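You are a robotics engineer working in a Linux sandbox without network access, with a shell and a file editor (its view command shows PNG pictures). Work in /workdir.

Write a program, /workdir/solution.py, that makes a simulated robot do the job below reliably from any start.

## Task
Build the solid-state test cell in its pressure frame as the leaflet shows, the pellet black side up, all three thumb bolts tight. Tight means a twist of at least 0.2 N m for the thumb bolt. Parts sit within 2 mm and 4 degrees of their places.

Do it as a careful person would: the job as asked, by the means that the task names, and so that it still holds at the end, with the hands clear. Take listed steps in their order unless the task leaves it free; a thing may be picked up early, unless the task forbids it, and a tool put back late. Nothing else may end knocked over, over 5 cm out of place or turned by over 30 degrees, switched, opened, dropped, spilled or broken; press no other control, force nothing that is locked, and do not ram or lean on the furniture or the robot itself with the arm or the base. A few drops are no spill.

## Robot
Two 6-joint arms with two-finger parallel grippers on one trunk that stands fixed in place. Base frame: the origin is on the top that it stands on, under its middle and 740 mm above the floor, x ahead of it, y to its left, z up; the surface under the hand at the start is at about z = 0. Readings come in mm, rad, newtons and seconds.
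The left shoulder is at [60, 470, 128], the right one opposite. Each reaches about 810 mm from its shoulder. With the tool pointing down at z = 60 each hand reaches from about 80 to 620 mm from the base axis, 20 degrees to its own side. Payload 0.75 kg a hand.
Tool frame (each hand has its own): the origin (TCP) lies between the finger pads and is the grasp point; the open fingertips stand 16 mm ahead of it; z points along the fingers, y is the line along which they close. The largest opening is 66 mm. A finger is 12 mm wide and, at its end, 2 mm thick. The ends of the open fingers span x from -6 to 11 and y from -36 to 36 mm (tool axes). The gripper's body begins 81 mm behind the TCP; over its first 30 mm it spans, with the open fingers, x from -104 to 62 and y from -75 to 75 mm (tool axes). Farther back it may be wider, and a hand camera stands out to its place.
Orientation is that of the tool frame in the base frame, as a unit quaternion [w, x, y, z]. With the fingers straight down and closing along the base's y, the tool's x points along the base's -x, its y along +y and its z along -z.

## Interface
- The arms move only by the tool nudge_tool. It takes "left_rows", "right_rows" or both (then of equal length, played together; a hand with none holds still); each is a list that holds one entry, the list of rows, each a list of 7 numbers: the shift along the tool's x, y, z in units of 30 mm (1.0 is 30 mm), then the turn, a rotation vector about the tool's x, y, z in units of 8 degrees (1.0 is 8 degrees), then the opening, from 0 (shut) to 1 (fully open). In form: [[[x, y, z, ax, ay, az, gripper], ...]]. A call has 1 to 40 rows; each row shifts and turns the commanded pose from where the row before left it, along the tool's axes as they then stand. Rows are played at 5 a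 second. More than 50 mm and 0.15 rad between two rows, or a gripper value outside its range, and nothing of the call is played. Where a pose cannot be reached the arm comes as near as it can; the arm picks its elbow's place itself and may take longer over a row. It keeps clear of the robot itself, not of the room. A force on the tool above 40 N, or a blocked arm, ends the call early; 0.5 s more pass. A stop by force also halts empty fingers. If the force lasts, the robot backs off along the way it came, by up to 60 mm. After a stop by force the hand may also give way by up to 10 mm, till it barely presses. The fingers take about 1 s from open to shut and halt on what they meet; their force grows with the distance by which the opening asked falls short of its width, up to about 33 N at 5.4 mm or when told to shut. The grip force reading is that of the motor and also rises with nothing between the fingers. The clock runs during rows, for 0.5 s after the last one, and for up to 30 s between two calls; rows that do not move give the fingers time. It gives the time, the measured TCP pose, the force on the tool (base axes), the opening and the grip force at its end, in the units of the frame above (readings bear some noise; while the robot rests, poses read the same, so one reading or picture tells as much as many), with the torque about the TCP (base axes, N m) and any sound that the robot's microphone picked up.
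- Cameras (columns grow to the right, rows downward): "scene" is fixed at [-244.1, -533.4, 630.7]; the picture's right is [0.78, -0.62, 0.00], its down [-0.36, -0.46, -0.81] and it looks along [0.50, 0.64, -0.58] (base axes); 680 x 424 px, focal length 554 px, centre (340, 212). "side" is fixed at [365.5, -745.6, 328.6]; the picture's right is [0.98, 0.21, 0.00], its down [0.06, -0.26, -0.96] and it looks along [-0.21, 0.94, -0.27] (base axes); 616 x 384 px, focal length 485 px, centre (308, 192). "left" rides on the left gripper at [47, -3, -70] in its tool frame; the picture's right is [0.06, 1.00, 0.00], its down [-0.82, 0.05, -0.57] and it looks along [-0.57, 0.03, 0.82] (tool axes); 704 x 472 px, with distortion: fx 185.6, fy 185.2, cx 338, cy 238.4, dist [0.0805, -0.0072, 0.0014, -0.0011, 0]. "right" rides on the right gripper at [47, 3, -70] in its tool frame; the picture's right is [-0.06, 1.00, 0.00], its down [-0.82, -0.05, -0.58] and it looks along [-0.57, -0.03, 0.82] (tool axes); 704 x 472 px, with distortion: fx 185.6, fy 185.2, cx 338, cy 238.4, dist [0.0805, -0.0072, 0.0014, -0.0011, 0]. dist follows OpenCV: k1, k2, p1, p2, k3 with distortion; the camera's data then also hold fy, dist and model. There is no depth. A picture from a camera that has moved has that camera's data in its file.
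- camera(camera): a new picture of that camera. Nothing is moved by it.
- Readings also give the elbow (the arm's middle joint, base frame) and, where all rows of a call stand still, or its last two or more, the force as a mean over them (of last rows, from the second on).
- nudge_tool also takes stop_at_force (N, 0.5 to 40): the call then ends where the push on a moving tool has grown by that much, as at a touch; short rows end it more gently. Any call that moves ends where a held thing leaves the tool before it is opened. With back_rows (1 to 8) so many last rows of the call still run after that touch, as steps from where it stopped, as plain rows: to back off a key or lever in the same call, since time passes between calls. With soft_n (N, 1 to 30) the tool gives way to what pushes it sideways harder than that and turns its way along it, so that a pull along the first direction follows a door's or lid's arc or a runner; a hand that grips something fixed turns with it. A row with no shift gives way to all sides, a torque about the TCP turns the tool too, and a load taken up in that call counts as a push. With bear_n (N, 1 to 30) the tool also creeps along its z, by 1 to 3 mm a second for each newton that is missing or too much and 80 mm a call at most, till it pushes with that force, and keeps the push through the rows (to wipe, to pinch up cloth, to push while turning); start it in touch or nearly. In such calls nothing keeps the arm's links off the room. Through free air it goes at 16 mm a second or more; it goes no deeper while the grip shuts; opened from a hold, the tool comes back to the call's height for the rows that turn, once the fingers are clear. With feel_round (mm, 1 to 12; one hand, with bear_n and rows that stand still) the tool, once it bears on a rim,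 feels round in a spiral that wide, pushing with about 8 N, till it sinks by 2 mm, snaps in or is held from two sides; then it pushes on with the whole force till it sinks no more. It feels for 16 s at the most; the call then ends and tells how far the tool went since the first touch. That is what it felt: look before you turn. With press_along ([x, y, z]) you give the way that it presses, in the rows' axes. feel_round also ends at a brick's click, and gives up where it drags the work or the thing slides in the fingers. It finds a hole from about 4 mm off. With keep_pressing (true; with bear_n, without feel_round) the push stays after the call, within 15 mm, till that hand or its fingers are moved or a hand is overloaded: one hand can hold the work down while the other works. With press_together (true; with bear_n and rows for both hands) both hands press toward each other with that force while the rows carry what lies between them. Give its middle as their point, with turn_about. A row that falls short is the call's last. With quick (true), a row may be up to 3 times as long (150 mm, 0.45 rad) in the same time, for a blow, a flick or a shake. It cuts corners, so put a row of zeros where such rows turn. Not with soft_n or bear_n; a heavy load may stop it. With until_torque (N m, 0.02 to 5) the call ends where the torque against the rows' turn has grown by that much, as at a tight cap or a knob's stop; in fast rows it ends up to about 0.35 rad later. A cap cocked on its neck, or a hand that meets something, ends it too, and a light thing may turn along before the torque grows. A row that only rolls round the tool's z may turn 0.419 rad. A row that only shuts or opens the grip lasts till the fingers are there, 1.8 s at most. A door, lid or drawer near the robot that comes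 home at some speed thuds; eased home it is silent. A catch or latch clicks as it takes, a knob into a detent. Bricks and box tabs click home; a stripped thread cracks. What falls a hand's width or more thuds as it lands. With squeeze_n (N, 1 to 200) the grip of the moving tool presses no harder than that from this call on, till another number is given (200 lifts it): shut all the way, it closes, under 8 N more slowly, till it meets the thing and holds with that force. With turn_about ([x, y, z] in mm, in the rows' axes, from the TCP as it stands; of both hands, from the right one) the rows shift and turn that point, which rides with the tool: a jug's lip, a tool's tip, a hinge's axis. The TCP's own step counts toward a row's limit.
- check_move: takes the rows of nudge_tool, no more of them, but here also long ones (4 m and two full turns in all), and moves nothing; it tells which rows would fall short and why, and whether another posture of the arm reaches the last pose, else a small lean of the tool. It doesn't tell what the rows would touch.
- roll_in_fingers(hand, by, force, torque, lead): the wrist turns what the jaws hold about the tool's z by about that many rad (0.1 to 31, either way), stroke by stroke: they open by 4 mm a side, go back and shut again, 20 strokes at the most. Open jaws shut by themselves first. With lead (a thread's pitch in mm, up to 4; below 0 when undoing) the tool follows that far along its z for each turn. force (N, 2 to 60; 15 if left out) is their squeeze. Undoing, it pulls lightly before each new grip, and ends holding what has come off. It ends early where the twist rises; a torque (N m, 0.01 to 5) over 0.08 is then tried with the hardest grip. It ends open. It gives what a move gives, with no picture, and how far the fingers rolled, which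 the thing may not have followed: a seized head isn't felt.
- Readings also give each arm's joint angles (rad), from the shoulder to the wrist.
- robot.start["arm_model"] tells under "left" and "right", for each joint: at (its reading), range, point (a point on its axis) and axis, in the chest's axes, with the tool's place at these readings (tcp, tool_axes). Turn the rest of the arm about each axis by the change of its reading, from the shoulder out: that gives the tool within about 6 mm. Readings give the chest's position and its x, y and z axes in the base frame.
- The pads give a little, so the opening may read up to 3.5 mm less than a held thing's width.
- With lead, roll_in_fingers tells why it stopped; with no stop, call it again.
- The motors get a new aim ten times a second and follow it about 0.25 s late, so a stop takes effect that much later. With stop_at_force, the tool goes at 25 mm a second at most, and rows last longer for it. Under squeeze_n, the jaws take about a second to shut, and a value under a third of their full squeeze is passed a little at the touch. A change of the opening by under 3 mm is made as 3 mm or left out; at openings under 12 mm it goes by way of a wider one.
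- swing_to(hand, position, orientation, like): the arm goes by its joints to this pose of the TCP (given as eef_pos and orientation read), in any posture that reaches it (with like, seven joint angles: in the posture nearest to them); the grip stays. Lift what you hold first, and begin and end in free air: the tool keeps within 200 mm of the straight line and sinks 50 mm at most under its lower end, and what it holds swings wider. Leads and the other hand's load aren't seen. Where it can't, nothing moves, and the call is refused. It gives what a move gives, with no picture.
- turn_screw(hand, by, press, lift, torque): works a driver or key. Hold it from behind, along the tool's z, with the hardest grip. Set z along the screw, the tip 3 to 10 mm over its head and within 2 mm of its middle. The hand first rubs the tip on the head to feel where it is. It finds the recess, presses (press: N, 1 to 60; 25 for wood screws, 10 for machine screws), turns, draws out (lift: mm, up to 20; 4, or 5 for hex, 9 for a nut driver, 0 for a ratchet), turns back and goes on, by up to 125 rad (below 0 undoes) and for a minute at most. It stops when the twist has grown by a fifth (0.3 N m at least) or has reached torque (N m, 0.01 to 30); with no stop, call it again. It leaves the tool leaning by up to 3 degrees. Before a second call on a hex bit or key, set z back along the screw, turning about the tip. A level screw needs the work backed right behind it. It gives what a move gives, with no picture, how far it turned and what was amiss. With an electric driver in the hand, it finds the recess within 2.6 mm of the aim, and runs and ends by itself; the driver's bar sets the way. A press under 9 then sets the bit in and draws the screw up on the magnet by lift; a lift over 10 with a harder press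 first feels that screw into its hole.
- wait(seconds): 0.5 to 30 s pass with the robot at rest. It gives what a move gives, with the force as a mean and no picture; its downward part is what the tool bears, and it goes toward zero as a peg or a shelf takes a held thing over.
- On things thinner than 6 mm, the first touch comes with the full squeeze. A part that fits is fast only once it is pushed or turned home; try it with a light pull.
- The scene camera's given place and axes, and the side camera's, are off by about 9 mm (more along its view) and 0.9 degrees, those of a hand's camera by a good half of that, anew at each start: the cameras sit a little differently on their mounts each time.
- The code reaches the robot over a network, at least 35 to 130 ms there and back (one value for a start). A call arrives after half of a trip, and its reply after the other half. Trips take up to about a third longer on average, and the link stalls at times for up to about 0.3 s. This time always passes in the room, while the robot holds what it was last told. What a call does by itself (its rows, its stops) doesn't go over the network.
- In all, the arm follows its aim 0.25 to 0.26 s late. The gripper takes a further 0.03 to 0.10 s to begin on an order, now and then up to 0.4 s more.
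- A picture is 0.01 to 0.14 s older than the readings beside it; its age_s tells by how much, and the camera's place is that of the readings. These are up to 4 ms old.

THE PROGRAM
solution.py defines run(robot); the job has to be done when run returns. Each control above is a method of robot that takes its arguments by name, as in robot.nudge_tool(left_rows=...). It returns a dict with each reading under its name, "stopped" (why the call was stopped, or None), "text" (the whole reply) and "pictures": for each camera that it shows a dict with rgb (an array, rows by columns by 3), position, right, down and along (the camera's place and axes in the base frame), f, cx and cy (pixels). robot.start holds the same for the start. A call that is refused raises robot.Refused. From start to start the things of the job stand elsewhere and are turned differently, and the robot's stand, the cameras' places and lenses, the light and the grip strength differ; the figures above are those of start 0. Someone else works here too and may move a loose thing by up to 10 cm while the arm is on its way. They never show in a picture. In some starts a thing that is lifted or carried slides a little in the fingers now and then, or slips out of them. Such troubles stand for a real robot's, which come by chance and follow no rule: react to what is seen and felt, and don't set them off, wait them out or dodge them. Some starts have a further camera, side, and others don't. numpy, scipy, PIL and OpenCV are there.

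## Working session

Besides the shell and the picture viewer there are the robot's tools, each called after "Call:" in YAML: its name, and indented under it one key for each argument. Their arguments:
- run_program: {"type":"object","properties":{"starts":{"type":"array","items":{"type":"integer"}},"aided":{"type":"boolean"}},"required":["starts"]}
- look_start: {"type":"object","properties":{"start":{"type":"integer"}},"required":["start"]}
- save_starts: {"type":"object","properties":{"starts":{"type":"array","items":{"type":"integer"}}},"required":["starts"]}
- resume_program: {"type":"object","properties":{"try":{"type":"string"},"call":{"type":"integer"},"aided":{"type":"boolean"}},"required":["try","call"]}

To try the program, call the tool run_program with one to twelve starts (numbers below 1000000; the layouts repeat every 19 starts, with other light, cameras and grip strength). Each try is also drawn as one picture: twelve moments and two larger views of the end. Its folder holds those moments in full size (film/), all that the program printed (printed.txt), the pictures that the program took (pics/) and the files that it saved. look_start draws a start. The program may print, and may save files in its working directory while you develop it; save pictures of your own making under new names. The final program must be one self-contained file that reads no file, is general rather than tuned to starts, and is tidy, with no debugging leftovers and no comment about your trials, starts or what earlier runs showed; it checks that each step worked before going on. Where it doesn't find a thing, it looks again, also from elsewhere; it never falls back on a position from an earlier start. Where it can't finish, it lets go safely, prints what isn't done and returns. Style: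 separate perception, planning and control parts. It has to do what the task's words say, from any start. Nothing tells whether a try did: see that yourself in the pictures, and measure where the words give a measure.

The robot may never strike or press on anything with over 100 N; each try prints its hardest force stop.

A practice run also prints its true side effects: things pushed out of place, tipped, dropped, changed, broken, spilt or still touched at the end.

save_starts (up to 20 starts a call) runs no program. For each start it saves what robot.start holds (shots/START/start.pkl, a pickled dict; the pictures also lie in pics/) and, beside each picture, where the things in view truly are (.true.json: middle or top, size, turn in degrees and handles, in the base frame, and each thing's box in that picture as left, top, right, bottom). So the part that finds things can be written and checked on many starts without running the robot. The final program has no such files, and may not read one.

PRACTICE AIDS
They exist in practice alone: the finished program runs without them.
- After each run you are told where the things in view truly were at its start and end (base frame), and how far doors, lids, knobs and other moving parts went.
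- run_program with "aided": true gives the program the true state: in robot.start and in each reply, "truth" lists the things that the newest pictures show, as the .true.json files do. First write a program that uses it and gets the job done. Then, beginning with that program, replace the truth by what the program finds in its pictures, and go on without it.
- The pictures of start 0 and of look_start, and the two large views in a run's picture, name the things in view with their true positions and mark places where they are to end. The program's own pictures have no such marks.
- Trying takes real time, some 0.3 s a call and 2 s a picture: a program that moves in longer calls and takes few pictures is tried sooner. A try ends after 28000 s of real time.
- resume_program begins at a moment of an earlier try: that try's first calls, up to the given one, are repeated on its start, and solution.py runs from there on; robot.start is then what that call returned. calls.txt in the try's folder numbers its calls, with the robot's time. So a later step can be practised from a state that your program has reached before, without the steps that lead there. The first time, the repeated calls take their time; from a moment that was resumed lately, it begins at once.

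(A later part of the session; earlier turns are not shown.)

```bash
cd /workdir; cat src/60_search.py
```

```text
# =====================================================================
# Perception: searching the table
# =====================================================================

TABLE = (np.array([-170.0, -640.0]), np.array([640.0, 640.0]))


def around(point, reach):
    return point[:2] - reach, point[:2] + reach


class Chart:
    """The edges that pictures show at one height, beside the known solids, merged into a plan view.

    An edge is a vector of twice its angle. Things are looked for on the floor: the table or a solid's top."""

    CELL = 2.0

    def __init__(self, pictures, height, region, solids=(), floor=0.0):
        self.corner, self.solids, self.floor = region[0], solids, floor
        xs, ys = (np.arange(low, high, self.CELL) for low, high in zip(*region))
        grid = np.stack(np.meshgrid(xs, ys, [height], indexing="ij"), axis=-1)[:, :, 0]
        edges, weights = np.zeros(grid.shape[:2] + (3,), np.float32), np.zeros(grid.shape[:2], np.float32)
        for picture in pictures:
            pixels, sight = picture.project(grid).astype(np.float32), picture.camera.p - grid
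            shown = picture.shows(pixels) * cv2.remap(picture.unexplained(solids, floor), pixels, None, cv2.INTER_NEAREST)
            steepness = sight[..., 2] / np.linalg.norm(sight, axis=-1)
            weight = cv2.erode((shown * (steepness > 0.45) * steepness ** 3).astype(np.float32), np.ones((3, 3), np.uint8))
            plan = cv2.remap(cv2.GaussianBlur(picture.colours, (0, 0), 0.7), pixels, None, cv2.INTER_LINEAR)
            gx, gy = (cv2.Sobel(plan, -1, *order) / (4 * plan[:, :, :1] + 320) for order in ((0, 1), (1, 0)))
            double = np.dstack([(gx * gx - gy * gy).sum(axis=2), 2 * (gx * gy).sum(axis=2)])
            strength = np.sqrt(np.linalg.norm(double, axis=2))
            edges += np.dstack([unit(double), strength > 0.05]) * (np.minimum(strength / 0.12, 1.0) * weight)[..., None]
            weights += weight
        edges /= np.maximum(weights, 0.15)[..., None]
        self.edges, self.strength = edges[:, :, :2], edges[:, :, 2]

    def places(self, curves, period, count):
        """The poses on the floor at which a flat outline, which repeats with this turn, lies best on the edges."""
        points, tangents = curves
        half = int(np.linalg.norm(points[:, :2], axis=1).max() / self.CELL) + 2
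        padded = np.pad(self.edges, ((half, half), (half, half), (0, 0)))
        yaws = np.arange(0.0, period, 1.5 / half) if period else np.zeros(1)
        best, best_yaw = np.full(self.edges.shape[:2], -1.0), np.zeros(self.edges.shape[:2])
        for yaw in yaws:
            cells = np.round((points @ rot_z(yaw).T)[:, :2] / self.CELL).astype(int) + half
            double = 2 * (np.arctan2(tangents[:, 1], tangents[:, 0]) + yaw) + np.pi
            stamp = np.zeros((2 * half + 1, 2 * half + 1, 2), np.float32)
            np.add.at(stamp, tuple(cells.T), np.c_[np.cos(double), np.sin(double)] / len(points))
            score = cv2.matchTemplate(padded, stamp, cv2.TM_CCORR)
            best_yaw[score > best], best = yaw, np.maximum(best, score)
        return self.peaks(best, best_yaw, 0.4 * half * self.CELL, count)

    def spots(self, radius, count):
        """The places on the floor where edges of any direction crowd within a radius."""
        disc = cv2.getStructuringElement(cv2.MORPH_ELLIPSE, (2 * int(radius / self.CELL) + 1,) * 2)
        crowding = cv2.filter2D(self.strength, -1, disc / disc.sum())
        return self.peaks(crowding, 0.0 * crowding, radius, count)

    def peaks(self, scores, yaws, spacing, count):
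        peaks = np.argwhere((scores == cv2.dilate(scores, np.ones((9, 9), np.uint8))) & (scores > 0.12))
        kept = []
        for cell in sorted(map(tuple, peaks), key=lambda cell: -scores[cell])[:600]:
            point = at_height(self.corner + self.CELL * np.array(cell), self.floor)
            if (len(kept) < count and all(apart(point, other.p) > spacing for other in kept)
                    and abs(floor_under(point, self.solids) - self.floor) < 0.6):
                kept.append(Pose(point, rot_z(yaws[cell])))
        return kept


def best_views(pictures, shape, pose, count, blockers=()):
    """The pictures that show most of a shape, largest."""
    def worth(picture):
        points, _ = visible_outline(picture, shape, pose, blockers)
        share = len(points) / len(shape.outline(pose.local(picture.camera.p))[0])
        sight = picture.camera.p - pose.p
        return (share > 0.4) * share ** 2 * sight[2] / (sight @ sight)

    rated = sorted(((worth(picture), i) for i, picture in enumerate(pictures)), reverse=True)
    return [pictures[i] for value, i in rated[:count] if value > 0]


def examine(pictures, shape, pose, turn=0.001, slack=4.0, blockers=()):
    """Fits a shape that rests near a pose, in several pictures at once."""
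    fits = [fit_pose(picture, shape, pose, [slack, slack, 1.0, 0.003, 0.003, turn], slack, blockers, 1 if slack > 4 else 3)
            for picture in pictures]
    if not fits:
        return Fit(pose)
    changes, supports = np.array([pose.change_to(fit.pose) for fit in fits]), np.array([fit.support for fit in fits])
    change = np.average(changes, axis=0, weights=supports ** 3 + 1e-6) * [1, 1, 0, 0, 0, 1]
    agreed = supports * np.exp(-(np.linalg.norm(changes[:, :2] - change[:2], axis=1) / 6.0) ** 2)
    return Fit(pose.varied(change), float(np.sort(agreed)[-2:].mean()), max(fit.points for fit in fits))


@lru_cache(maxsize=40)
def table_colour(picture):
    grid = np.stack(np.meshgrid(np.arange(-60.0, 420, 12), np.arange(-400.0, 400, 12), [0.0]), axis=-1).reshape(-1, 3)
    pixels = picture.project(grid)
    colours = picture.rgb[tuple(pixels[picture.shows(pixels)][:, ::-1].round().astype(int).T)] + 1.0
    if len(colours) < 20:
        return np.array([115.0, 130.0, 105.0])
    greenness = colours[:, 1] / colours[:, [0, 2]].max(axis=1) * (colours[:, 1] > 45)
    return np.median(colours[greenness >= np.median(greenness)], axis=0)


def tints(picture, points):
    """Lightness, redness and yellowness at each point, beside those of the table; and which points show."""
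    pixels = picture.project(points)
    shown = picture.shows(pixels)
    columns, rows = (pixels * shown[:, None]).round().astype(int).T
    r, g, b = np.log((picture.rgb[rows, columns] + 8.0) / (table_colour(picture) + 8.0)).T
    return np.c_[(r + g + b) / 3, r - g, (r + g) / 2 - b], shown


def tint(picture, points):
    values, shown = tints(picture, points)
    return np.median(values[shown], axis=0) if shown.any() else np.full(3, 9.0)


def clutter(pictures, cloud):
    """The points of the table's top, away from all that is known, that most pictures show brighter or in another hue."""
    grid = np.array(list(product(np.arange(0.0, 500, 12), np.arange(-480.0, 481, 12), [0.0])))
    grid = grid[KDTree(cloud[:, :2]).query(grid[:, :2])[0] > 22.0]
    votes = np.zeros(len(grid))
    for picture in pictures:
        values, shown = tints(picture, grid)
        odd = (values[:, 0] > 0.25) | (np.abs(values[:, 1:]) > [0.09, 0.16]).any(axis=1)
        votes += shown * unit(picture.camera.p - grid)[:, 2] ** 4 * np.where(odd, 1.0, -1.0)
    return grid[votes > 0]


class Look:
    """How a shape shows from above: its edge at one height, and the tint, with its spread, at some points."""

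    def __init__(self, shape, level, period, probe, usual, spread):
        self.shape, self.level, self.period = shape, level, period
        self.probe, self.usual, self.spread = probe[0], np.array(usual), np.array(spread)
        self.edge = tuple(part[np.abs(shape.edges[0][:, 2] - level) < 1.0] for part in shape.edges)

    def likeness(self, pictures, pose):
        """Of brass, the best picture counts: glare washes out its colour in some."""
        probe, spread = (self.shape.core, self.spread * [1.5, 1.1, 1.1]) if pose.fallen else (self.probe, self.spread)
        excesses = [np.abs(tint(picture, pose.apply(probe)) - self.usual) / spread - 0.6 for picture in pictures]
        likenesses = [np.exp(-np.square(np.maximum(excess, 0.0)).sum()) for excess in excesses] or [0.0]
        return float(max(likenesses) if self.shape is BRASS_PISTON else np.median(likenesses))


LOOKS = {look.shape: look for look in (
    Look(BASE, BASE_TOP, 90 * DEG, circle(30, BASE_TOP), (0.0, 0.1, -0.1), (3.0, 0.15, 0.25)),
    Look(LEAFLET, 4.0, 180 * DEG, segment((30, -190, 56), (30, 190, 56)), (0.3, 0.12, -0.04), (0.6, 0.1, 0.15)),
    Look(RACK, 27.0, 180 * DEG, segment((-70, 0, 27), (70, 0, 27)), (-0.08, -0.02, -0.29), (0.4, 0.1, 0.15)),
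    Look(TRAY, 14.0, 180 * DEG, segment((-85, 19, 14), (85, 19, 14)), (-0.03, -0.02, -0.29), (0.4, 0.1, 0.15)),
    Look(PLATE, PLATE_TOP, 120 * DEG, circle(24, PLATE_TOP), (-0.05, -0.14, -0.58), (0.5, 0.2, 0.3)),
    Look(CUP, 14.0, 0.0, circle(10, 11), (0.55, 0.1, -0.08), (0.4, 0.1, 0.15)),
    Look(CAP, 14.0, 0.0, circle(12, 14), (-0.55, 0.11, -0.11), (0.6, 0.1, 0.15)),
    Look(BODY, 38.0, 0.0, circle(13.4, 38), (0.17, 0.21, 0.22), (0.4, 0.1, 0.2)),
    Look(BRASS_PISTON, 23.5, 0.0, circle(9, 24), (-0.2, 0.3, 1.0), (1.0, 0.25, 0.6)),
    Look(JACKET, 24.0, 0.0, circle(8, 22), (-0.7, 0.02, -0.02), (0.8, 0.12, 0.18)),
    Look(STEEL_PISTON, 12.0, 0.0, circle(12, 12), (0.0, 0.09, -0.1), (1.0, 0.1, 0.16)),
    Look(RING, 3.2, 0.0, circle(9, 4), (0.0, 0.8, 0.5), (0.9, 0.28, 0.5)),
    Look(PELLET, 6.2, 0.0, circle(3, 6), (-0.65, 0.13, -0.08), (0.6, 0.15, 0.2)),
    Look(SLEEVE, 91.0, 0.0, circle(5.2, 91), (0.5, 0.12, -0.05), (0.5, 0.12, 0.18)),
    Look(BOLT, 119.0, 0.0, circle(8, 119), (0.0, 0.09, -0.1), (1.2, 0.12, 0.2)))}


def recognise(pictures, shape, pose, solids, slack=4.0):
    """Examines a shape near a pose, by its outline and its colour."""
    look = LOOKS[shape]
    blockers = [(other, place) for other, place in solids if apart(place.p, pose.p) < other.radius + 100]
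    views = best_views(pictures, shape, pose, 6 if shape is BRASS_PISTON else 3, blockers)
    fit = examine(views[:3], shape, pose, 0.05 if look.period or pose.fallen else 0.001, slack, blockers)
    fit.support *= look.likeness(views, fit.pose)
    return fit


def recognise_best(pictures, shape, poses, solids):
    rough = sorted((recognise(pictures, shape, pose, solids, 7.0) for pose in poses), key=lambda fit: -fit.support)
    return best_of(recognise(pictures, shape, fit.pose, solids) for fit in rough[:3])


def floor_under(point, solids):
    return max([place.p[2] + shape.height for shape, place in solids
                if shape.distance(place.local(point)[None, :2])[0] < 4.0], default=0.0)


def search(pictures, shape, region, solids, floor=0.0):
    """The best sighting of a shape that stands upright on the table, or on a known solid of this height."""
    look = LOOKS[shape]
    places = Chart(pictures, floor + look.level, region, solids, floor).places(look.edge, look.period, 6)
    return recognise_best(pictures, shape, places, solids)


def search_fallen(pictures, shape, region, solids, floor):
    """The best sighting of a round part that lies on its side or on its head."""
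    poses = []
    for rest in shape.rests:
        middle = rest.apply(UP * shape.height / 2)
        chart = Chart(pictures, floor + middle[2], region, solids, floor)
        if shape.height > 4 * shape.radius:
            points, tangents = shape.outline(rest.local(middle + 1000.0 * UP))
            poses += [place @ rest for place in chart.places((rest.apply(points) - middle, tangents @ rest.R.T), 360 * DEG, 6)]
        else:
            yaws = np.arange(0, 360, 20 if rest.tilt < 170 * DEG else 360) * DEG
            poses += [Pose(spot.p, rot_z(yaw)) @ rest for spot in chart.spots(shape.radius + 4, 2) for yaw in yaws]
    return recognise_best(pictures, shape, poses, solids)


def best_of(fits):
    return max(fits, key=lambda fit: fit.support, default=Fit(None))


def orient(pictures, pose, period, marks):
    """Of the turns that leave an outline the same, the one at which its marks (shape, place on it) show."""
    def worth(turned):
        places = [(shape, turned @ Pose(place)) for shape, place in marks]
        return sum(examine(best_views(pictures, *mark, 3), *mark, slack=2.5).support for mark in places)

    return max((Pose(pose.p, pose.R @ rot_z(turn)) for turn in np.arange(0.0, 2 * np.pi - 0.01, period)), key=worth)


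def search_leaflet(pictures, solids):
    """The foot of the leaflet is a long bright edge; its sides tell where along that line it stands."""
    look, fits = LOOKS[LEAFLET], []
    for foot in Chart(pictures, look.level, TABLE).places(look.edge, look.period, 20):
        foot = Pose(foot.p, foot.R @ rot_z(np.pi if foot.R[:, 0] @ foot.p < 0 else 0.0))
        if len(fits) < 9 and look.likeness(best_views(pictures, LEAFLET, foot, 3), foot) > 0.5:
            fits += [recognise(pictures, LEAFLET, foot @ Pose([0, along, 0]), solids, 25.0) for along in (0, -45, 45)]
    return best_of(fits)


def spot_base(pictures):
    """Sightings (picture, fit) of the base that agree, in pictures whose poses may be some degrees off."""
    found = []
    for picture in pictures:
        chart = Chart([picture], BASE_TOP, around(picture.camera.p, 280.0))
        for pose in chart.places(joined([BASE.edges, RECESS.edges]), 90 * DEG, 2):
            fit = fit_pose(picture, BASE, pose, [15.0] * 3 + [0.06] * 3, 8.0, tries=2)
            recess = fit_pose(picture, RECESS, fit.pose, [0.8] * 3 + [0.001] * 3)
            if fit.support > 0.75 and fit.points > 90 and recess.support > 0.6 and fit.pose.tilt < 12 * DEG:
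                found.append((picture, fit))
    groups = [[(picture, fit) for picture, fit in found if apart(fit.pose.p, other.pose.p) < 70] for _, other in found]
    group = max(groups, key=lambda group: sum(fit.support ** 4 * fit.points for _, fit in group), default=[])
    for _, fit in group:
        turn = fit.pose.yaw - group[0][1].pose.yaw
        fit.pose = Pose(fit.pose.p, fit.pose.R @ rot_z(wrap(turn, 90 * DEG) - turn))
    return group


def tool_doubt(tool, spreads):
    """Covariance of a pose, from spreads along and about the axes of a tool."""
    turn = np.kron(np.eye(2), tool.R)
    return turn @ np.diag(np.square(spreads)) @ turn.T


def see_loose(picture, thing, place, world, search, height_doubt):
    """Fits a part that rests near a place. A tall one may lean a little in its holder; it is known by its top."""
    shape, slack = thing.kind.shape, max(3.0, 0.7 * search)
    tall = shape.height > 4 * shape.radius and not place.fallen
    lean, turn = 0.008 if tall else 0.001, 0.08 if shape is PLATE or place.fallen else 0.001
    fit = fit_pose(picture, shape, place, [slack, slack, height_doubt, lean, lean, turn], search, world.blockers(place.p, [thing]))
    if tall:
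        fit.pose = settled(fit.pose).shifted(shape.height * (fit.pose.R[:, 2] - UP))
    return fit


def pivoted(tool, pose, angle):
    """A held part's pose after it has swung between the pads."""
    pivot, turn = tool.apply(PINCH), rotation(tool.R[:, 1] * angle)
    return Pose(pivot + turn @ (pose.p - pivot), turn @ pose.R)


def see_held(picture, hold, world):
    """Fits the part in the fingers, which may have slid or pivoted between the pads."""
    shape, expected = hold.kind.shape, picture.tool @ hold.anchor
    blockers, spin = world.blockers(expected.p, [hold.thing]), 0.02 if shape is PLATE else 0.012
    fit = fit_pose(picture, shape, expected, tool_doubt(picture.tool, [1.0, 0.8, 0.7, 0.012, 0.012, spin]), 3.0, blockers)
    if fit.support < hold.support - 0.12:
        slide = 0.4 if hold.kind.thin else 3.0
        doubt = tool_doubt(picture.tool, [slide, 1.0, slide, 0.02, 0.08, spin])
        starts = [pivoted(picture.tool, expected.shifted(-UP * sunk * slide), angle)
                  for sunk in (0.0, 2.0, 4.0) for angle in (0.0, -0.1, 0.1)]
        slid = best_of(fit_pose(picture, shape, start, doubt, 2.0 * slide, blockers) for start in starts)
        fit = slid if slid.support > fit.support + 0.1 else fit
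    return fit


def shows_ring(picture, pose):
    return LOOKS[RING].likeness([picture], pose) > 0.5


def shows_pellet(picture, top):
    """The bore ends in plain black at this point. Empty, it shows its brown wall or the bright piston."""
    sight = top - picture.camera.p
    beyond = np.clip(22.0 * np.hypot(sight[0], sight[1]) / -sight[2] - 1.5, 0.0, 4.2)
    lightness, _, yellowness = tint(picture, circle(1.0, top[2], top + beyond * unit(at_height(sight, 0.0)))[0])
    rim = circle(13.4, Kinds.body.seat + BODY.height, top)[0]
    return lightness < tint(picture, rim)[0] - 0.95 and yellowness < 0.025


def shank_contrast(picture, bolt, angles):
    """How much a held bolt's shank stands out from what lies beside it, where its end would be at these swings."""
    poses = [pivoted(picture.tool, picture.tool @ bolt, angle) for angle in angles]
    ends = picture.project(np.array([pose.apply(2.7 * unit(pose.local(picture.camera.p) * [1, 1, 0])) for pose in poses]))
    pose = picture.tool @ bolt
    tip, further, beside = picture.project(np.array([pose.p, pose.apply(15.0 * UP), pose.p + 3.0 * picture.tool.R[:, 1]]))
    along, half = unit(tip - further), np.linalg.norm(beside - tip)
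    sides = np.r_[-half - 3, -half - 2, np.linspace(-0.7, 0.7, 7) * half, half + 2, half + 3]
    grid = tip + ((ends - tip) @ along)[:, None, None] * along + sides[:, None] * along[::-1] * [1, -1]
    strip = cv2.remap(picture.colours, grid.astype(np.float32), None, cv2.INTER_LINEAR)
    left = strip[:, :2].mean(axis=1, keepdims=True)
    inside, across = strip[:, 2:-2] - left, strip[:, -2:].mean(axis=1, keepdims=True) - left
    share = np.clip((inside * across).sum(axis=2, keepdims=True) / (np.square(across).sum(axis=2, keepdims=True) + 1e-6), 0, 1)
    contrast = np.sqrt(np.square(inside - share * across).sum(axis=2).mean(axis=1))
    return np.minimum(contrast / (0.5 * strip[:, :, 0].mean(axis=1) + 40), 0.25)


def see_bolt_tip(pictures, bolt):
    """A held bolt's pose in the tool's frame, swung so that it ends where the pictures show its tip."""
    angles, ramp = np.arange(-11.0, 11.1, 0.25) * DEG, np.linspace(0.3, 1.0, 12)
    contrast = np.mean([shank_contrast(picture, bolt, angles) for picture in pictures], axis=0)
    drop = np.correlate(contrast, np.r_[ramp, 0.0, -ramp[::-1]], "valid") / ramp.sum()
    angles = angles[len(ramp):-len(ramp)]
    best = np.argmax(drop * np.exp(-(angles / (10 * DEG)) ** 2))
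    return pivoted(Pose(CENTRE), bolt, angles[best]) if drop[best] > 0.06 else bolt


def in_front(picture, world, point, hold, without):
    """What may hide things near a point, the held part included."""
    if hold is None:
        return world.blockers(point, without)
    return world.blockers(point, without + [hold.thing]) + [(hold.kind.shape, picture.tool @ hold.pose)]


def see_base(picture, world, hold=None):
    """The base as it lies in this picture, or None where it is hidden. Raises Missing where it has gone."""
    blockers = in_front(picture, world, world.base.p, hold, [BASE])
    doubt = reading_doubt(picture, world.base.p, 1.5, 0.003) + np.diag(np.square([0, 0, 0, 0, 0, 0.01]))
    fit = fit_pose(picture, BASE, world.base, doubt, 4.0, blockers)
    if fit.points > 30 and fit.support < 0.6:
        fit = fit_pose(picture, BASE, world.base, doubt + np.diag(np.square([8, 8, 0, 0, 0, 0.08])), 15.0, blockers)
    if fit.points > 60 and fit.support < 0.4:
        raise Missing(BASE)
    return fit.pose if fit.points > 30 and fit.support > 0.6 else None


@lru_cache
def joint_shape(first, second=None):
    return first.shape if second is None else first.shape.under(second.shape, second.seat - first.seat)


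def see_fitted(picture, things, expected, world, hold, slack):
    """Fits a part that sits in the frame, or two that sit in one another."""
    shape = joint_shape(*(thing.kind for thing in things))
    doubt = [slack, slack, 0.3 * slack, 0.003 * slack, 0.003 * slack, 0.015 if shape is PLATE else 0.001]
    return fit_pose(picture, shape, expected, doubt, 1.0 + slack, in_front(picture, world, expected.p, hold, things))
```

```bash
cd /workdir; cat src/45_parts.py src/85_scout.py; cat src/40_shapes.py
```

```text
# =====================================================================
# The parts and what is known about them
# =====================================================================

@dataclass(frozen=True)
class Kind:
    """What is known of a part beforehand. Heights are those of its underside, in mm."""

    name: str
    shape: object
    entry: float        # where it first meets the cell
    release: float      # as deep as the fingers can take it
    seat: float         # where it ends
    tips: float         # the fingertips hold it this far above its underside
    width: float        # and it is this wide there
    squeeze: float      # N
    mates: tuple = ()   # the shapes of the parts that centre it, if that is not the base
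    play: float = 0.8   # it still finds its way in from this far off
    shut: float = 0.0   # a soft part is held by closing the fingers just this far
    askew: float = 0.0  # the hand is turned by this much from the axis of a lying part

    @property
    def thin(self):
        return self.shape.height < 10.0


class Kinds:
    cup = Kind("white cup", CUP, 21.0, 17.0, 17.0, 6.0, 40.0, 15.0)
    steel_piston = Kind("steel piston", STEEL_PISTON, 31.0, 27.0, 27.0, 20.0, 13.0, 20.0, (CUP,))
    lower_ring = Kind("lower seal ring", RING, 65.0, 39.0, 39.0, -0.3, 22.0, 3.0, (STEEL_PISTON,), shut=20.9)
    body = Kind("cell body", BODY, 65.0, 43.0, 43.0, 18.0, 30.0, 15.0, (STEEL_PISTON,))
    jacket = Kind("steel jacket", JACKET, 81.0, 49.0, 49.0, 8.0, 40.0, 20.0, (BODY,))
    pellet = Kind("pellet", PELLET, 78.6, 76.2, 65.0, 2.4, 13.0, 6.0, (BODY, JACKET))
    upper_ring = Kind("upper seal ring", RING, 81.0, 79.6, 78.2, 1.4, 22.0, 3.0, (BODY, JACKET), shut=20.9)
    brass_piston = Kind("brass piston", BRASS_PISTON, 82.5, 71.0, 71.0, 14.0, 32.0, 20.0, (BODY, JACKET))
    cap = Kind("black cap", CAP, 95.0, 91.0, 91.0, 4.0, 40.0, 15.0, (BRASS_PISTON,))
    sleeve = Kind("spacer sleeve", SLEEVE, 21.0, 15.5, 15.5, 72.0, 14.0, 20.0)
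    plate = Kind("pressure plate", PLATE, 106.5, 101.0, 101.0, 17.0, 18.0, 30.0)
    bolt = Kind("thumb bolt", BOLT, 115.0, 14.3, 14.3, 110.5, 26.0, 20.0, (PLATE,), 2.5)


CENTRE = np.zeros(3)
LOOSE = [Kinds.plate, Kinds.jacket, Kinds.cap, Kinds.cup, Kinds.body, Kinds.brass_piston, Kinds.steel_piston]
CONTENTS = {RACK: [(Kinds.sleeve, (x, -25.0, 8.0)) for x in (-52.0, 0.0, 52.0)]
                  + [(Kinds.bolt, (x, 23.0, 3.5)) for x in (-52.0, 0.0, 52.0)],
            TRAY: [(Kinds.pellet, (-21.5, 0.0, 22.0)), (Kinds.upper_ring, (22.5, 0.0, 22.0)),
                   (Kinds.lower_ring, (68.5, 0.0, 22.0))]}
LEAFLET_STEPS = ([(kind, CENTRE) for kind in (Kinds.cup, Kinds.steel_piston, Kinds.lower_ring, Kinds.body, Kinds.jacket,
                                              Kinds.pellet, Kinds.upper_ring, Kinds.brass_piston, Kinds.cap)]
                 + [(Kinds.sleeve, place) for place in BOLT_PLACES] + [(Kinds.plate, CENTRE)]
                 + [(Kinds.bolt, place) for place in BOLT_PLACES])


class Trouble(Exception):
    """A step went wrong."""


class Missing(Trouble):
    """A part, or the base, is not where it was expected."""

    def __init__(self, what):
        super().__init__("the %s is not where it was" % ("base" if what is BASE else what.kind.name))
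        self.what = what


class Thing:
    """One part, where it was last seen. Once it is fitted, its pose is kept relative to the base."""

    def __init__(self, kind, pose, holder=None):
        self.kind, self.pose, self.holder = kind, pose, holder
        self.bound_for, self.fitted = None, None
        self.grips_tried = []

    def distrust(self, arm, yaw, lean):
        """Grows with each grip like this one that has not brought the part away."""
        return 0.25 * sum(other is arm and abs(wrap(yaw - its_yaw)) < 0.4 and abs(lean - its_lean) < 0.1
                          for other, its_yaw, its_lean in self.grips_tried) ** 2


class World:
    """All that is known to stand on the table."""

    def __init__(self):
        self.base, self.things, self.fixtures, self.clutter = None, [], {}, np.zeros((0, 3))
        self.robot = [(MAST_FOOT, Pose(CENTRE))]
        self.keep_out = [circle(38.0, z, (-0.25 * z, 0.0), 10.0)[0] for z in range(55, 500, 15)] + [circle(51.0, 40.0)[0]]

    def add_arm(self, shoulder):
        self.robot.append((ARM_FOOT, Pose(at_height(shoulder, 0.0))))
        self.keep_out += [circle(98.0 if z < 120 else 101.0, z, shoulder, 10.0)[0] for z in range(40, 153, 16)]

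    def move_base(self, pose):
        self.base = settled(pose, 0.0)
        for thing in self.things:
            if thing.fitted is not None:
                thing.pose = self.base @ thing.fitted

    def move_holder(self, shape, pose):
        for thing in self.things:
            if thing.holder is shape:
                thing.pose = pose @ self.fixtures[shape].inverse() @ thing.pose
        self.fixtures[shape] = pose

    def fitted(self, *shapes):
        return [thing for shape in shapes for thing in self.things if thing.fitted is not None and thing.kind.shape is shape]

    def unfitted(self, kind):
        return [thing for thing in self.things if thing.kind is kind and thing.fitted is None]

    def solids(self, without=()):
        """Shape and pose of everything."""
        known = list(self.fixtures.items()) + ([] if self.base is None else [(BASE, self.base)])
        return (self.robot + [(shape, pose) for shape, pose in known if shape not in without]
                + [(thing.kind.shape, thing.pose) for thing in self.things if thing not in without])

    def blockers(self, point, without=()):
        return [(shape, pose) for shape, pose in self.solids(without) if apart(pose.p, point) < shape.radius + 130]

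    def cloud(self, without=()):
        return np.vstack(self.keep_out + [pose.apply(shape.surface) for shape, pose in self.solids(without)])


# =====================================================================
# Control: looking for things
# =====================================================================

SURE = 0.5          # a search has found its thing from this support on


def make_room(arms, working=None):
    """Parks every arm but the working one."""
    for arm in arms:
        if arm is not working and np.linalg.norm(arm.tool.p - arm.planner.parking.p) > 60:
            arm.travel(arm.planner.parking)


class Scout:
    """Moves the hand cameras about, and keeps the world and the arms' calibrations up to date."""

    def __init__(self, arms, world):
        self.arms, self.world, self.taken = arms, world, []

    def visit(self, arm, tools):
        make_room(self.arms, arm)
        if arm.hold is None and arm.grip < OPEN:
            arm.set_fingers(OPEN)
        pictures = []
        for tool in tools:
            if arm.planner.route(arm.tool, tool, arm.opening, arm.hold) is not None:
                arm.travel(tool)
                pictures.append(arm.look())
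        return pictures

    def survey(self):
        """Finds everything on the table, and the arms' errors."""
        for arm in self.arms:
            self.see_fingers(arm)
        for round_ in range(3):
            for arm in self.arms:
                self.taken += [(arm.calibration, picture) for picture in self.visit(arm, arm.planner.overview(round_))]
            self.take_stock()
            if len(self.world.things) == len(LEAFLET_STEPS) and LEAFLET in self.world.fixtures:
                break
        if self.world.base is None or RACK not in self.world.fixtures:
            raise Trouble("the frame's base or the rack can't be found")
        for arm in reversed(self.arms):
            self.taken += [(arm.calibration, picture) for picture in self.visit(arm, arm.planner.base_views())]
        self.calibrate(8.0, 3.0)
        for thing in self.world.things:
            fit = recognise(self.pictures, thing.kind.shape, thing.pose, self.world.solids([thing]))
            thing.pose = fit.pose if fit.support > SURE else thing.pose
        self.world.clutter, self.taken = clutter(self.pictures, self.world.cloud()), []

    @property
    def pictures(self):
        return [picture for _, picture in self.taken]

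    def see_fingers(self, arm):
        for opening in (40.0, OPEN):
            arm.set_fingers(opening)
            picture = arm.look()
            fit = find_fingertips(picture)
            if fit.support > 0.6:
                arm.calibration.note_fingers(picture, fit)
        calibrate([arm.calibration], Pose(CENTRE))

    def calibrate(self, *searches):
        """Sights the base anew in all pictures, ever more narrowly, and fits the arms' errors to that."""
        for reach in searches:
            for arm in self.arms:
                arm.calibration.base_sightings = []
            blockers = self.world.blockers(self.world.base.p, [BASE])
            for calibration, picture in self.taken:
                fit = fit_pose(picture, BASE, self.world.base, [0.6 * reach] * 3 + [0.015 + 0.0015 * reach] * 3, reach, blockers)
                if fit.support > 0.7 and fit.support * fit.points > 60:
                    calibration.note_base(picture, fit)
            self.solve()

    def solve(self):
        self.world.move_base(calibrate([arm.calibration for arm in self.arms], self.world.base))
        for calibration, picture in self.taken:
            picture.tool, picture.mount = calibration.tool(picture.angles), calibration.mount
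            picture.mask_fingers()

    def take_stock(self):
        world, pictures = self.world, self.pictures
        if world.base is None:
            for picture, fit in spot_base(pictures):
                self.taken[pictures.index(picture)][0].note_base(picture, fit)
                world.move_base(fit.pose)
            if world.base is None:
                return
            self.solve()
        self.calibrate(35.0, 15.0, 5.0)
        world.move_base(orient(pictures, world.base, 90 * DEG, [(SOCKET, place) for place in BOLT_PLACES]))
        for holder, contents in CONTENTS.items():
            fit = Fit(None) if holder in world.fixtures else search(pictures, holder, TABLE, world.solids())
            if fit.support > SURE:
                pose = orient(pictures, fit.pose, 180 * DEG, [(kind.shape, place) for kind, place in contents])
                world.fixtures[holder] = pose
                world.things += [Thing(kind, pose @ Pose(place), holder) for kind, place in contents]
        fit = search_leaflet(pictures, world.solids([LEAFLET]))
        if fit.support > SURE:
            world.fixtures[LEAFLET] = fit.pose
        for kind in LOOSE:
            if not any(thing.kind is kind for thing in world.things):
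                fit = search(pictures, kind.shape, TABLE, world.solids())
                if fit.support > SURE:
                    world.things.append(Thing(kind, fit.pose))

    def look_round(self, point, distance, count, leans=(0, 20, 35, 50)):
        """Pictures of the place round a point, by the arm that has the better views."""
        arms = [arm for arm in self.arms if arm.hold is not None] or self.arms
        views = [(arm, arm.planner.viewpoints(point, distance, count, leans, arm.hold)) for arm in arms]
        arm, tools = max(views, key=lambda view: len(view[1]) - apart(view[0].tool.p, point) / 1000)
        return self.visit(arm, tools)

    def search_rounds(self, point):
        """Ever more pictures and wider regions round a point."""
        pictures = self.look_round(at_height(point, 20.0), 230.0, 3)
        yield pictures, around(point, 150.0)
        for round_ in range(2):
            for arm in self.arms:
                pictures = pictures + self.visit(arm, arm.planner.overview(round_))
            yield pictures, TABLE

    def find_base(self):
        world = self.world
        for pictures, region in self.search_rounds(world.base.p):
            fit = search(pictures, BASE, region, world.solids([BASE] + [thing for thing in world.things if thing.fitted]))
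            if fit.support > SURE:
                world.move_base(Pose(fit.pose.p, rot_z(world.base.yaw + wrap(fit.pose.yaw - world.base.yaw, 90 * DEG))))
                return
        raise Trouble("the base can't be found again")

    def find(self, thing, near):
        """Looks for a part that was moved or has fallen, first near a point."""
        for pictures, region in self.search_rounds(near):
            if thing.holder is not None:
                self.follow_holder(pictures, thing.holder, region)
            if self.locate(pictures, thing, region):
                return
        raise Trouble("the %s can't be found" % thing.kind.name)

    def follow_holder(self, pictures, holder, region):
        world, before = self.world, self.world.fixtures[holder]
        fit = search(pictures, holder, region, world.solids([holder] + [t for t in world.things if t.holder is holder]))
        if fit.support > SURE and apart(fit.pose.p, before.p) > 5.0:
            world.move_holder(holder, Pose(fit.pose.p, rot_z(before.yaw + wrap(fit.pose.yaw - before.yaw, 180 * DEG))))

    def locate(self, pictures, thing, region):
        """Where the part was before, else standing elsewhere, else fallen over; each has to show clearly better."""
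        shape, solids = thing.kind.shape, self.world.solids([thing])
        floors = {0.0} | {float(round(pose.p[2] + other.height)) for other, pose in solids
                          if isinstance(other, Slab) or apart(pose.p, self.world.base.p) < 5}
        best = before = recognise(pictures, shape, thing.pose, solids)
        for method in (search,) if thing.kind.thin else (search, search_fallen):
            if best.support < 0.85:
                fit = best_of(method(pictures, shape, region, solids, floor) for floor in floors)
                best = fit if fit.support > best.support + 0.1 * (best.support > SURE) else best
        if best.support > SURE:
            thing.pose, thing.holder = best.pose, thing.holder if best is before else None
        return best.support > SURE


# =====================================================================
# Perception: shapes of the parts (mm; each stands on its origin)
# =====================================================================

def circle(radius, z, centre=(0.0, 0.0), spacing=2.0):
    count = max(16, int(2 * np.pi * radius / spacing))
    angles = np.arange(count) * 2 * np.pi / count
    out = np.c_[np.cos(angles), np.sin(angles), np.zeros(count)]
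    return at_height(centre, z) + radius * out, np.cross(UP, out)


def segment(a, b, spacing=2.0):
    a, b = np.array(a, float), np.array(b, float)
    count = max(1, int(np.linalg.norm(b - a) / spacing))
    return a + (b - a) * ((np.arange(count) + 0.5) / count)[:, None], np.tile(unit(b - a), (count, 1))


def joined(curves):
    return np.vstack([c[0] for c in curves]), np.vstack([c[1] for c in curves])


def sight_lines(points, eye, low, high):
    """Ends of the stretch of each line of sight that runs between two heights, and whether there is one."""
    rise = eye[2] - points[:, 2]
    rise = np.where(np.abs(rise) < 1e-6, 1e-6, rise)
    shares = np.sort(np.clip((np.array([[low], [high]]) - points[:, 2]) / rise, 0, 1), axis=0)
    first, last = (points[:, :2] + (eye - points)[:, :2] * share[:, None] for share in shares)
    return first, last, shares[1] > shares[0] + 1e-9


class Turned:
    """A round part made of tubes (inner radius, outer radius, bottom, top), with rims (radius, z) that show."""

    def __init__(self, tubes, rims, flanks=()):
        self.tubes, self.rims, self.flanks = tubes, rims, list(flanks)
        self.radius = max(tube[1] for tube in tubes)
        self.height = max(tube[3] for tube in tubes)
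        self.edges = joined([circle(radius, z, spacing=min(2.0, radius / 5)) for radius, z in rims])

    def under(self, other, z):
        """This part together with another one on the same axis, whose underside is z higher."""
        return Turned(self.tubes + [(inner, outer, low + z, high + z) for inner, outer, low, high in other.tubes],
                      self.rims + [(radius, level + z) for radius, level in other.rims],
                      self.flanks + [(radius, low + z, high + z) for radius, low, high in other.flanks])

    def outline(self, eye):
        curves = [self.edges]
        for radius, low, high in self.flanks:
            if np.hypot(eye[0], eye[1]) > radius + 3:
                half = np.arccos(radius / np.hypot(eye[0], eye[1]))
                for side in (half, -half):
                    foot = radius * heading(np.arctan2(eye[1], eye[0]) + side)
                    curves.append(segment(at_height(foot, low), at_height(foot, high), 2.5))
        points, tangents = joined(curves)
        seen = ~self.hides(points, eye, 0.7)
        return points[seen], tangents[seen]

    def distance(self, flat):
        return np.linalg.norm(flat, axis=1) - self.radius

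    def hides(self, points, eye, slack):
        hidden = np.zeros(len(points), bool)
        for inner, outer, low, high in self.tubes:
            first, last, passes = sight_lines(points, eye, low + 0.1 * slack, high - 0.1 * slack)
            way = last - first
            share = np.clip(-(first * way).sum(axis=1) / ((way * way).sum(axis=1) + 1e-9), 0, 1)
            nearest = np.linalg.norm(first + way * share[:, None], axis=1)
            farthest = np.maximum(np.linalg.norm(first, axis=1), np.linalg.norm(last, axis=1))
            hidden |= passes & (nearest < outer - slack) & ((farthest > inner + slack) | (inner == 0))
        return hidden

    @cached_property
    def surface(self):
        return np.vstack([circle(outer, z, spacing=5.0)[0] for _, outer, low, high in self.tubes
                          for z in np.linspace(low, high, int((high - low) / 8) + 2)])

    @cached_property
    def core(self):
        """Points inside the material."""
        return np.vstack([circle((inner + outer) / 2, z)[0] for inner, outer, low, high in self.tubes
                          for z in np.linspace(low, high, 5)[1:-1]])

    @cached_property
    def rests(self):
        """The poses, other than upright, in which it stays on a level top, with its middle over the origin."""
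        inner, outer, low, high = np.transpose(self.tubes)
        centre = np.array([0.0, np.average((low + high) / 2, weights=(outer ** 2 - inner ** 2) * (high - low))])
        hull = ConvexHull(np.c_[np.r_[outer, outer, -outer, -outer], np.r_[low, high, low, high]])
        rests = [Pose(-offset * UP, rot_y(np.arctan2(abs(out), -up)))
                 for (out, up, offset), (a, b) in zip(hull.equations, hull.points[hull.simplices])
                 if (out > 0.1 or (up > 0.99 and len(self.tubes) > 1)) and 0 < (centre - a) @ (b - a) < (b - a) @ (b - a)]
        return sorted((rest.shifted(-at_height(rest.R[:, 2] * self.height / 2, 0.0)) for rest in rests), key=lambda rest: rest.tilt)


class Slab:
    """A convex plate with rounded corners, known by the outline of its top and by marks on it."""

    rests = ()

    def __init__(self, corners, rounding, height, marks=(), knob=None):
        self.corners, self.rounding, self.height, self.knob = np.array(corners, float), rounding, height, knob
        self.radius = np.linalg.norm(self.corners, axis=1).max() + rounding
        ways = unit(np.roll(self.corners, -1, axis=0) - self.corners)
        self.outward = ways[:, ::-1] * [1, -1]
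        curves = list(marks)
        for i, corner in enumerate(self.corners):
            out, before = self.outward[i], self.outward[i - 1]
            following = self.corners[(i + 1) % len(ways)]
            curves.append(segment(at_height(corner + rounding * out, height),
                                  at_height(following + rounding * out, height), 3.0))
            points, tangents = circle(rounding, height, corner, 3.0)
            arc = unit(points[:, :2] - corner) @ unit(out + before) > out @ unit(out + before)
            curves.append((points[arc], tangents[arc]))
        self.edges = joined(curves)

    def outline(self, eye):
        if self.knob is None:
            return self.edges
        points, tangents = joined([self.edges, self.knob.outline(eye)])
        seen = ~self.knob.hides(points, eye, 0.7)
        return points[seen], tangents[seen]

    def distance(self, flat):
        """Plan-view distance of points from the plate's edge; negative inside."""
        from_corners = flat[:, None] - self.corners
        inside = (from_corners * self.outward).sum(axis=2).max(axis=1)
        ways = np.roll(self.corners, -1, axis=0) - self.corners
        share = np.clip((from_corners * ways).sum(axis=2) / (ways * ways).sum(axis=1), 0, 1)
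        outside = np.linalg.norm(from_corners - share[:, :, None] * ways, axis=2).min(axis=1)
        return np.where(inside < 0, inside, outside) - self.rounding

    def hides(self, points, eye, slack):
        first, last, passes = sight_lines(points, eye, 0.0, self.height)
        hidden = passes & (np.minimum(self.distance(first), self.distance(last)) < -slack)
        return hidden if self.knob is None else hidden | self.knob.hides(points, eye, slack)

    @cached_property
    def surface(self):
        steps = np.arange(-self.radius, self.radius, 9.0)
        grid = np.stack(np.meshgrid(steps, steps, [self.height]), axis=-1).reshape(-1, 3)
        parts = [self.edges[0][::2], self.edges[0][::2] * [1, 1, 0], grid[self.distance(grid[:, :2]) < 0]]
        return np.vstack(parts + ([] if self.knob is None else [self.knob.surface]))


class Easel:
    """A panel that leans back, toward +x, from a foot that runs along y, with a prop behind it."""

    def __init__(self, width, length, lean):
        self.half, self.foot = np.array([0.0, width / 2, 0.0]), np.array([0.0, 0.0, 4.0])
        self.slope, self.radius = length * np.array([np.sin(lean), 0.0, np.cos(lean)]), np.hypot(width / 2, length / 2)
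        self.height = self.slope[2]
        corners = self.foot + np.array([-self.half, self.half, self.slope + self.half, self.slope - self.half])
        self.edges = joined([segment(a, b, 5.0) for a, b in zip(corners, np.roll(corners, -1, axis=0))])

    def outline(self, eye):
        return self.edges

    def distance(self, flat):
        return np.max([-flat[:, 0], flat[:, 0] - self.slope[0], np.abs(flat[:, 1]) - self.half[1]], axis=0)

    def hides(self, points, eye, slack):
        normal = np.cross(self.half, self.slope)
        share = ((self.foot - points) @ normal) / ((eye - points) @ normal + 1e-9)
        crossing = points + (eye - points) * share[:, None]
        return (share > 0.02) & (share < 1) & (self.distance(crossing) < 0)

    @cached_property
    def surface(self):
        ups = [self.foot + share * self.slope for share in np.linspace(0, 1, 24)]
        rows = [segment(up - 1.04 * self.half, up + 1.04 * self.half, 12.0)[0] for up in ups]
        props = [segment(up + side * self.half, at_height(up + side * self.half, 0.0), 15.0)[0]
                 for up in ups[1::2] for side in (0.9, -0.9)]
        return np.vstack(rows + props)


def rectangle(length, width, rounding):
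    x, y = length / 2 - rounding, width / 2 - rounding
    return [(x, -y), (x, y), (-x, y), (-x, -y)]


BOLT_PLACES = [45.0 * heading(angle * DEG) for angle in (90, 210, 330)]
BASE_TOP = 21.0
PLATE_TOP = 13.6

BASE = Slab(rectangle(124.0, 124.0, 8.0), 8.0, BASE_TOP)
RECESS = Turned([(0, 20.6, 0, BASE_TOP)], [(20.6, BASE_TOP)])
SOCKET = Turned([(0, 7.8, 0, BASE_TOP)], [(7.8, BASE_TOP)])
RACK = Slab(rectangle(152.0, 80.0, 3.0), 3.0, 27.0)
TRAY = Slab(rectangle(190.0, 50.0, 3.0), 3.0, 14.0)
LEAFLET = Easel(420.0, 300.0, 30.0 * DEG)
ARM_FOOT = Turned([(0, 105, 0, 12), (0, 70, 12, 120)], [(105, 12)])
MAST_FOOT = Turned([(0, 46, 0, 45)], [(46, 30)])
PLATE = Slab([place[:2] for place in BOLT_PLACES], 14.0, PLATE_TOP, [circle(5.2, PLATE_TOP, place) for place in BOLT_PLACES],
             Turned([(0, 9, PLATE_TOP, 28)], [(9, 28)], [(9, PLATE_TOP, 28)]))
CUP = Turned([(0, 20, 0, 10), (16.5, 20, 10, 14)], [(20, 14), (16.5, 13.4), (20, 1)], [(20, 1, 14)])
STEEL_PISTON = Turned([(0, 16, 0, 12), (0, 6.45, 12, 38)], [(15.9, 12), (6.45, 38), (15.9, 0.7)], [(6.45, 14, 38)])
RING = Turned([(6.8, 11, 0, 4)], [(11.1, 3.2), (6.76, 3.3)])
BODY = Turned([(6.7, 20, 0, 6), (6.7, 15, 6, 35.5), (11.76, 15, 35.5, 38)],
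              [(15.05, 37.8), (11.76, 37.9), (6.64, 35.5), (20.15, 5.7), (20.1, 0.7)], [(15, 6, 38)])
JACKET = Turned([(15.5, 20, 0, 24)], [(19.9, 23.8), (16, 24), (19.9, 0.5)], [(20, 0, 24)])
PELLET = Turned([(0, 6.5, 0, 6)], [(6.53, 6.2), (6.58, 2.3)])
BRASS_PISTON = Turned([(0, 6.5, 0, 12), (0, 16, 12, 24)], [(16.15, 23.3), (16.1, 12.1), (6.4, 0.3)],
                      [(16.1, 12, 23), (6.5, 1, 12)])
CAP = Turned([(0, 20, 0, 14)], [(20.1, 13.7), (20, 0.7)], [(20, 1, 14)])
SLEEVE = Turned([(3.3, 7, 0, 91)], [(7, 91), (3.3, 91), (7, 0.5)], [(7, 1, 91)])
BOLT = Turned([(0, 3, 0, 109), (0, 13, 109, 119)], [(13, 119), (13, 109)], [(2.9, 8, 100)])


class Fingertips:
    """The edges of both fingertips that the hand's own camera sees, in tool axes."""

    radius = 60.0
    EDGES = np.array([[[15.5, 18.16, -22.0], [7.97, 1.32, 16.05]],
                      [[7.22, 0.19, 15.76], [-1.81, 0.07, 15.57]],
                      [[-1.74, 0.02, 15.98], [-15.53, 3.83, -22.0]]])

    def __init__(self, opening):
        self.opening = opening

    def outline(self, eye):
        curves = [segment(*((edge + [0, self.opening / 2, 0]) * [1, side, 1]), 1.0)
                  for edge in self.EDGES for side in (1, -1)]
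        return joined([(points[1:-1], tangents[1:-1]) for points, tangents in curves])
```

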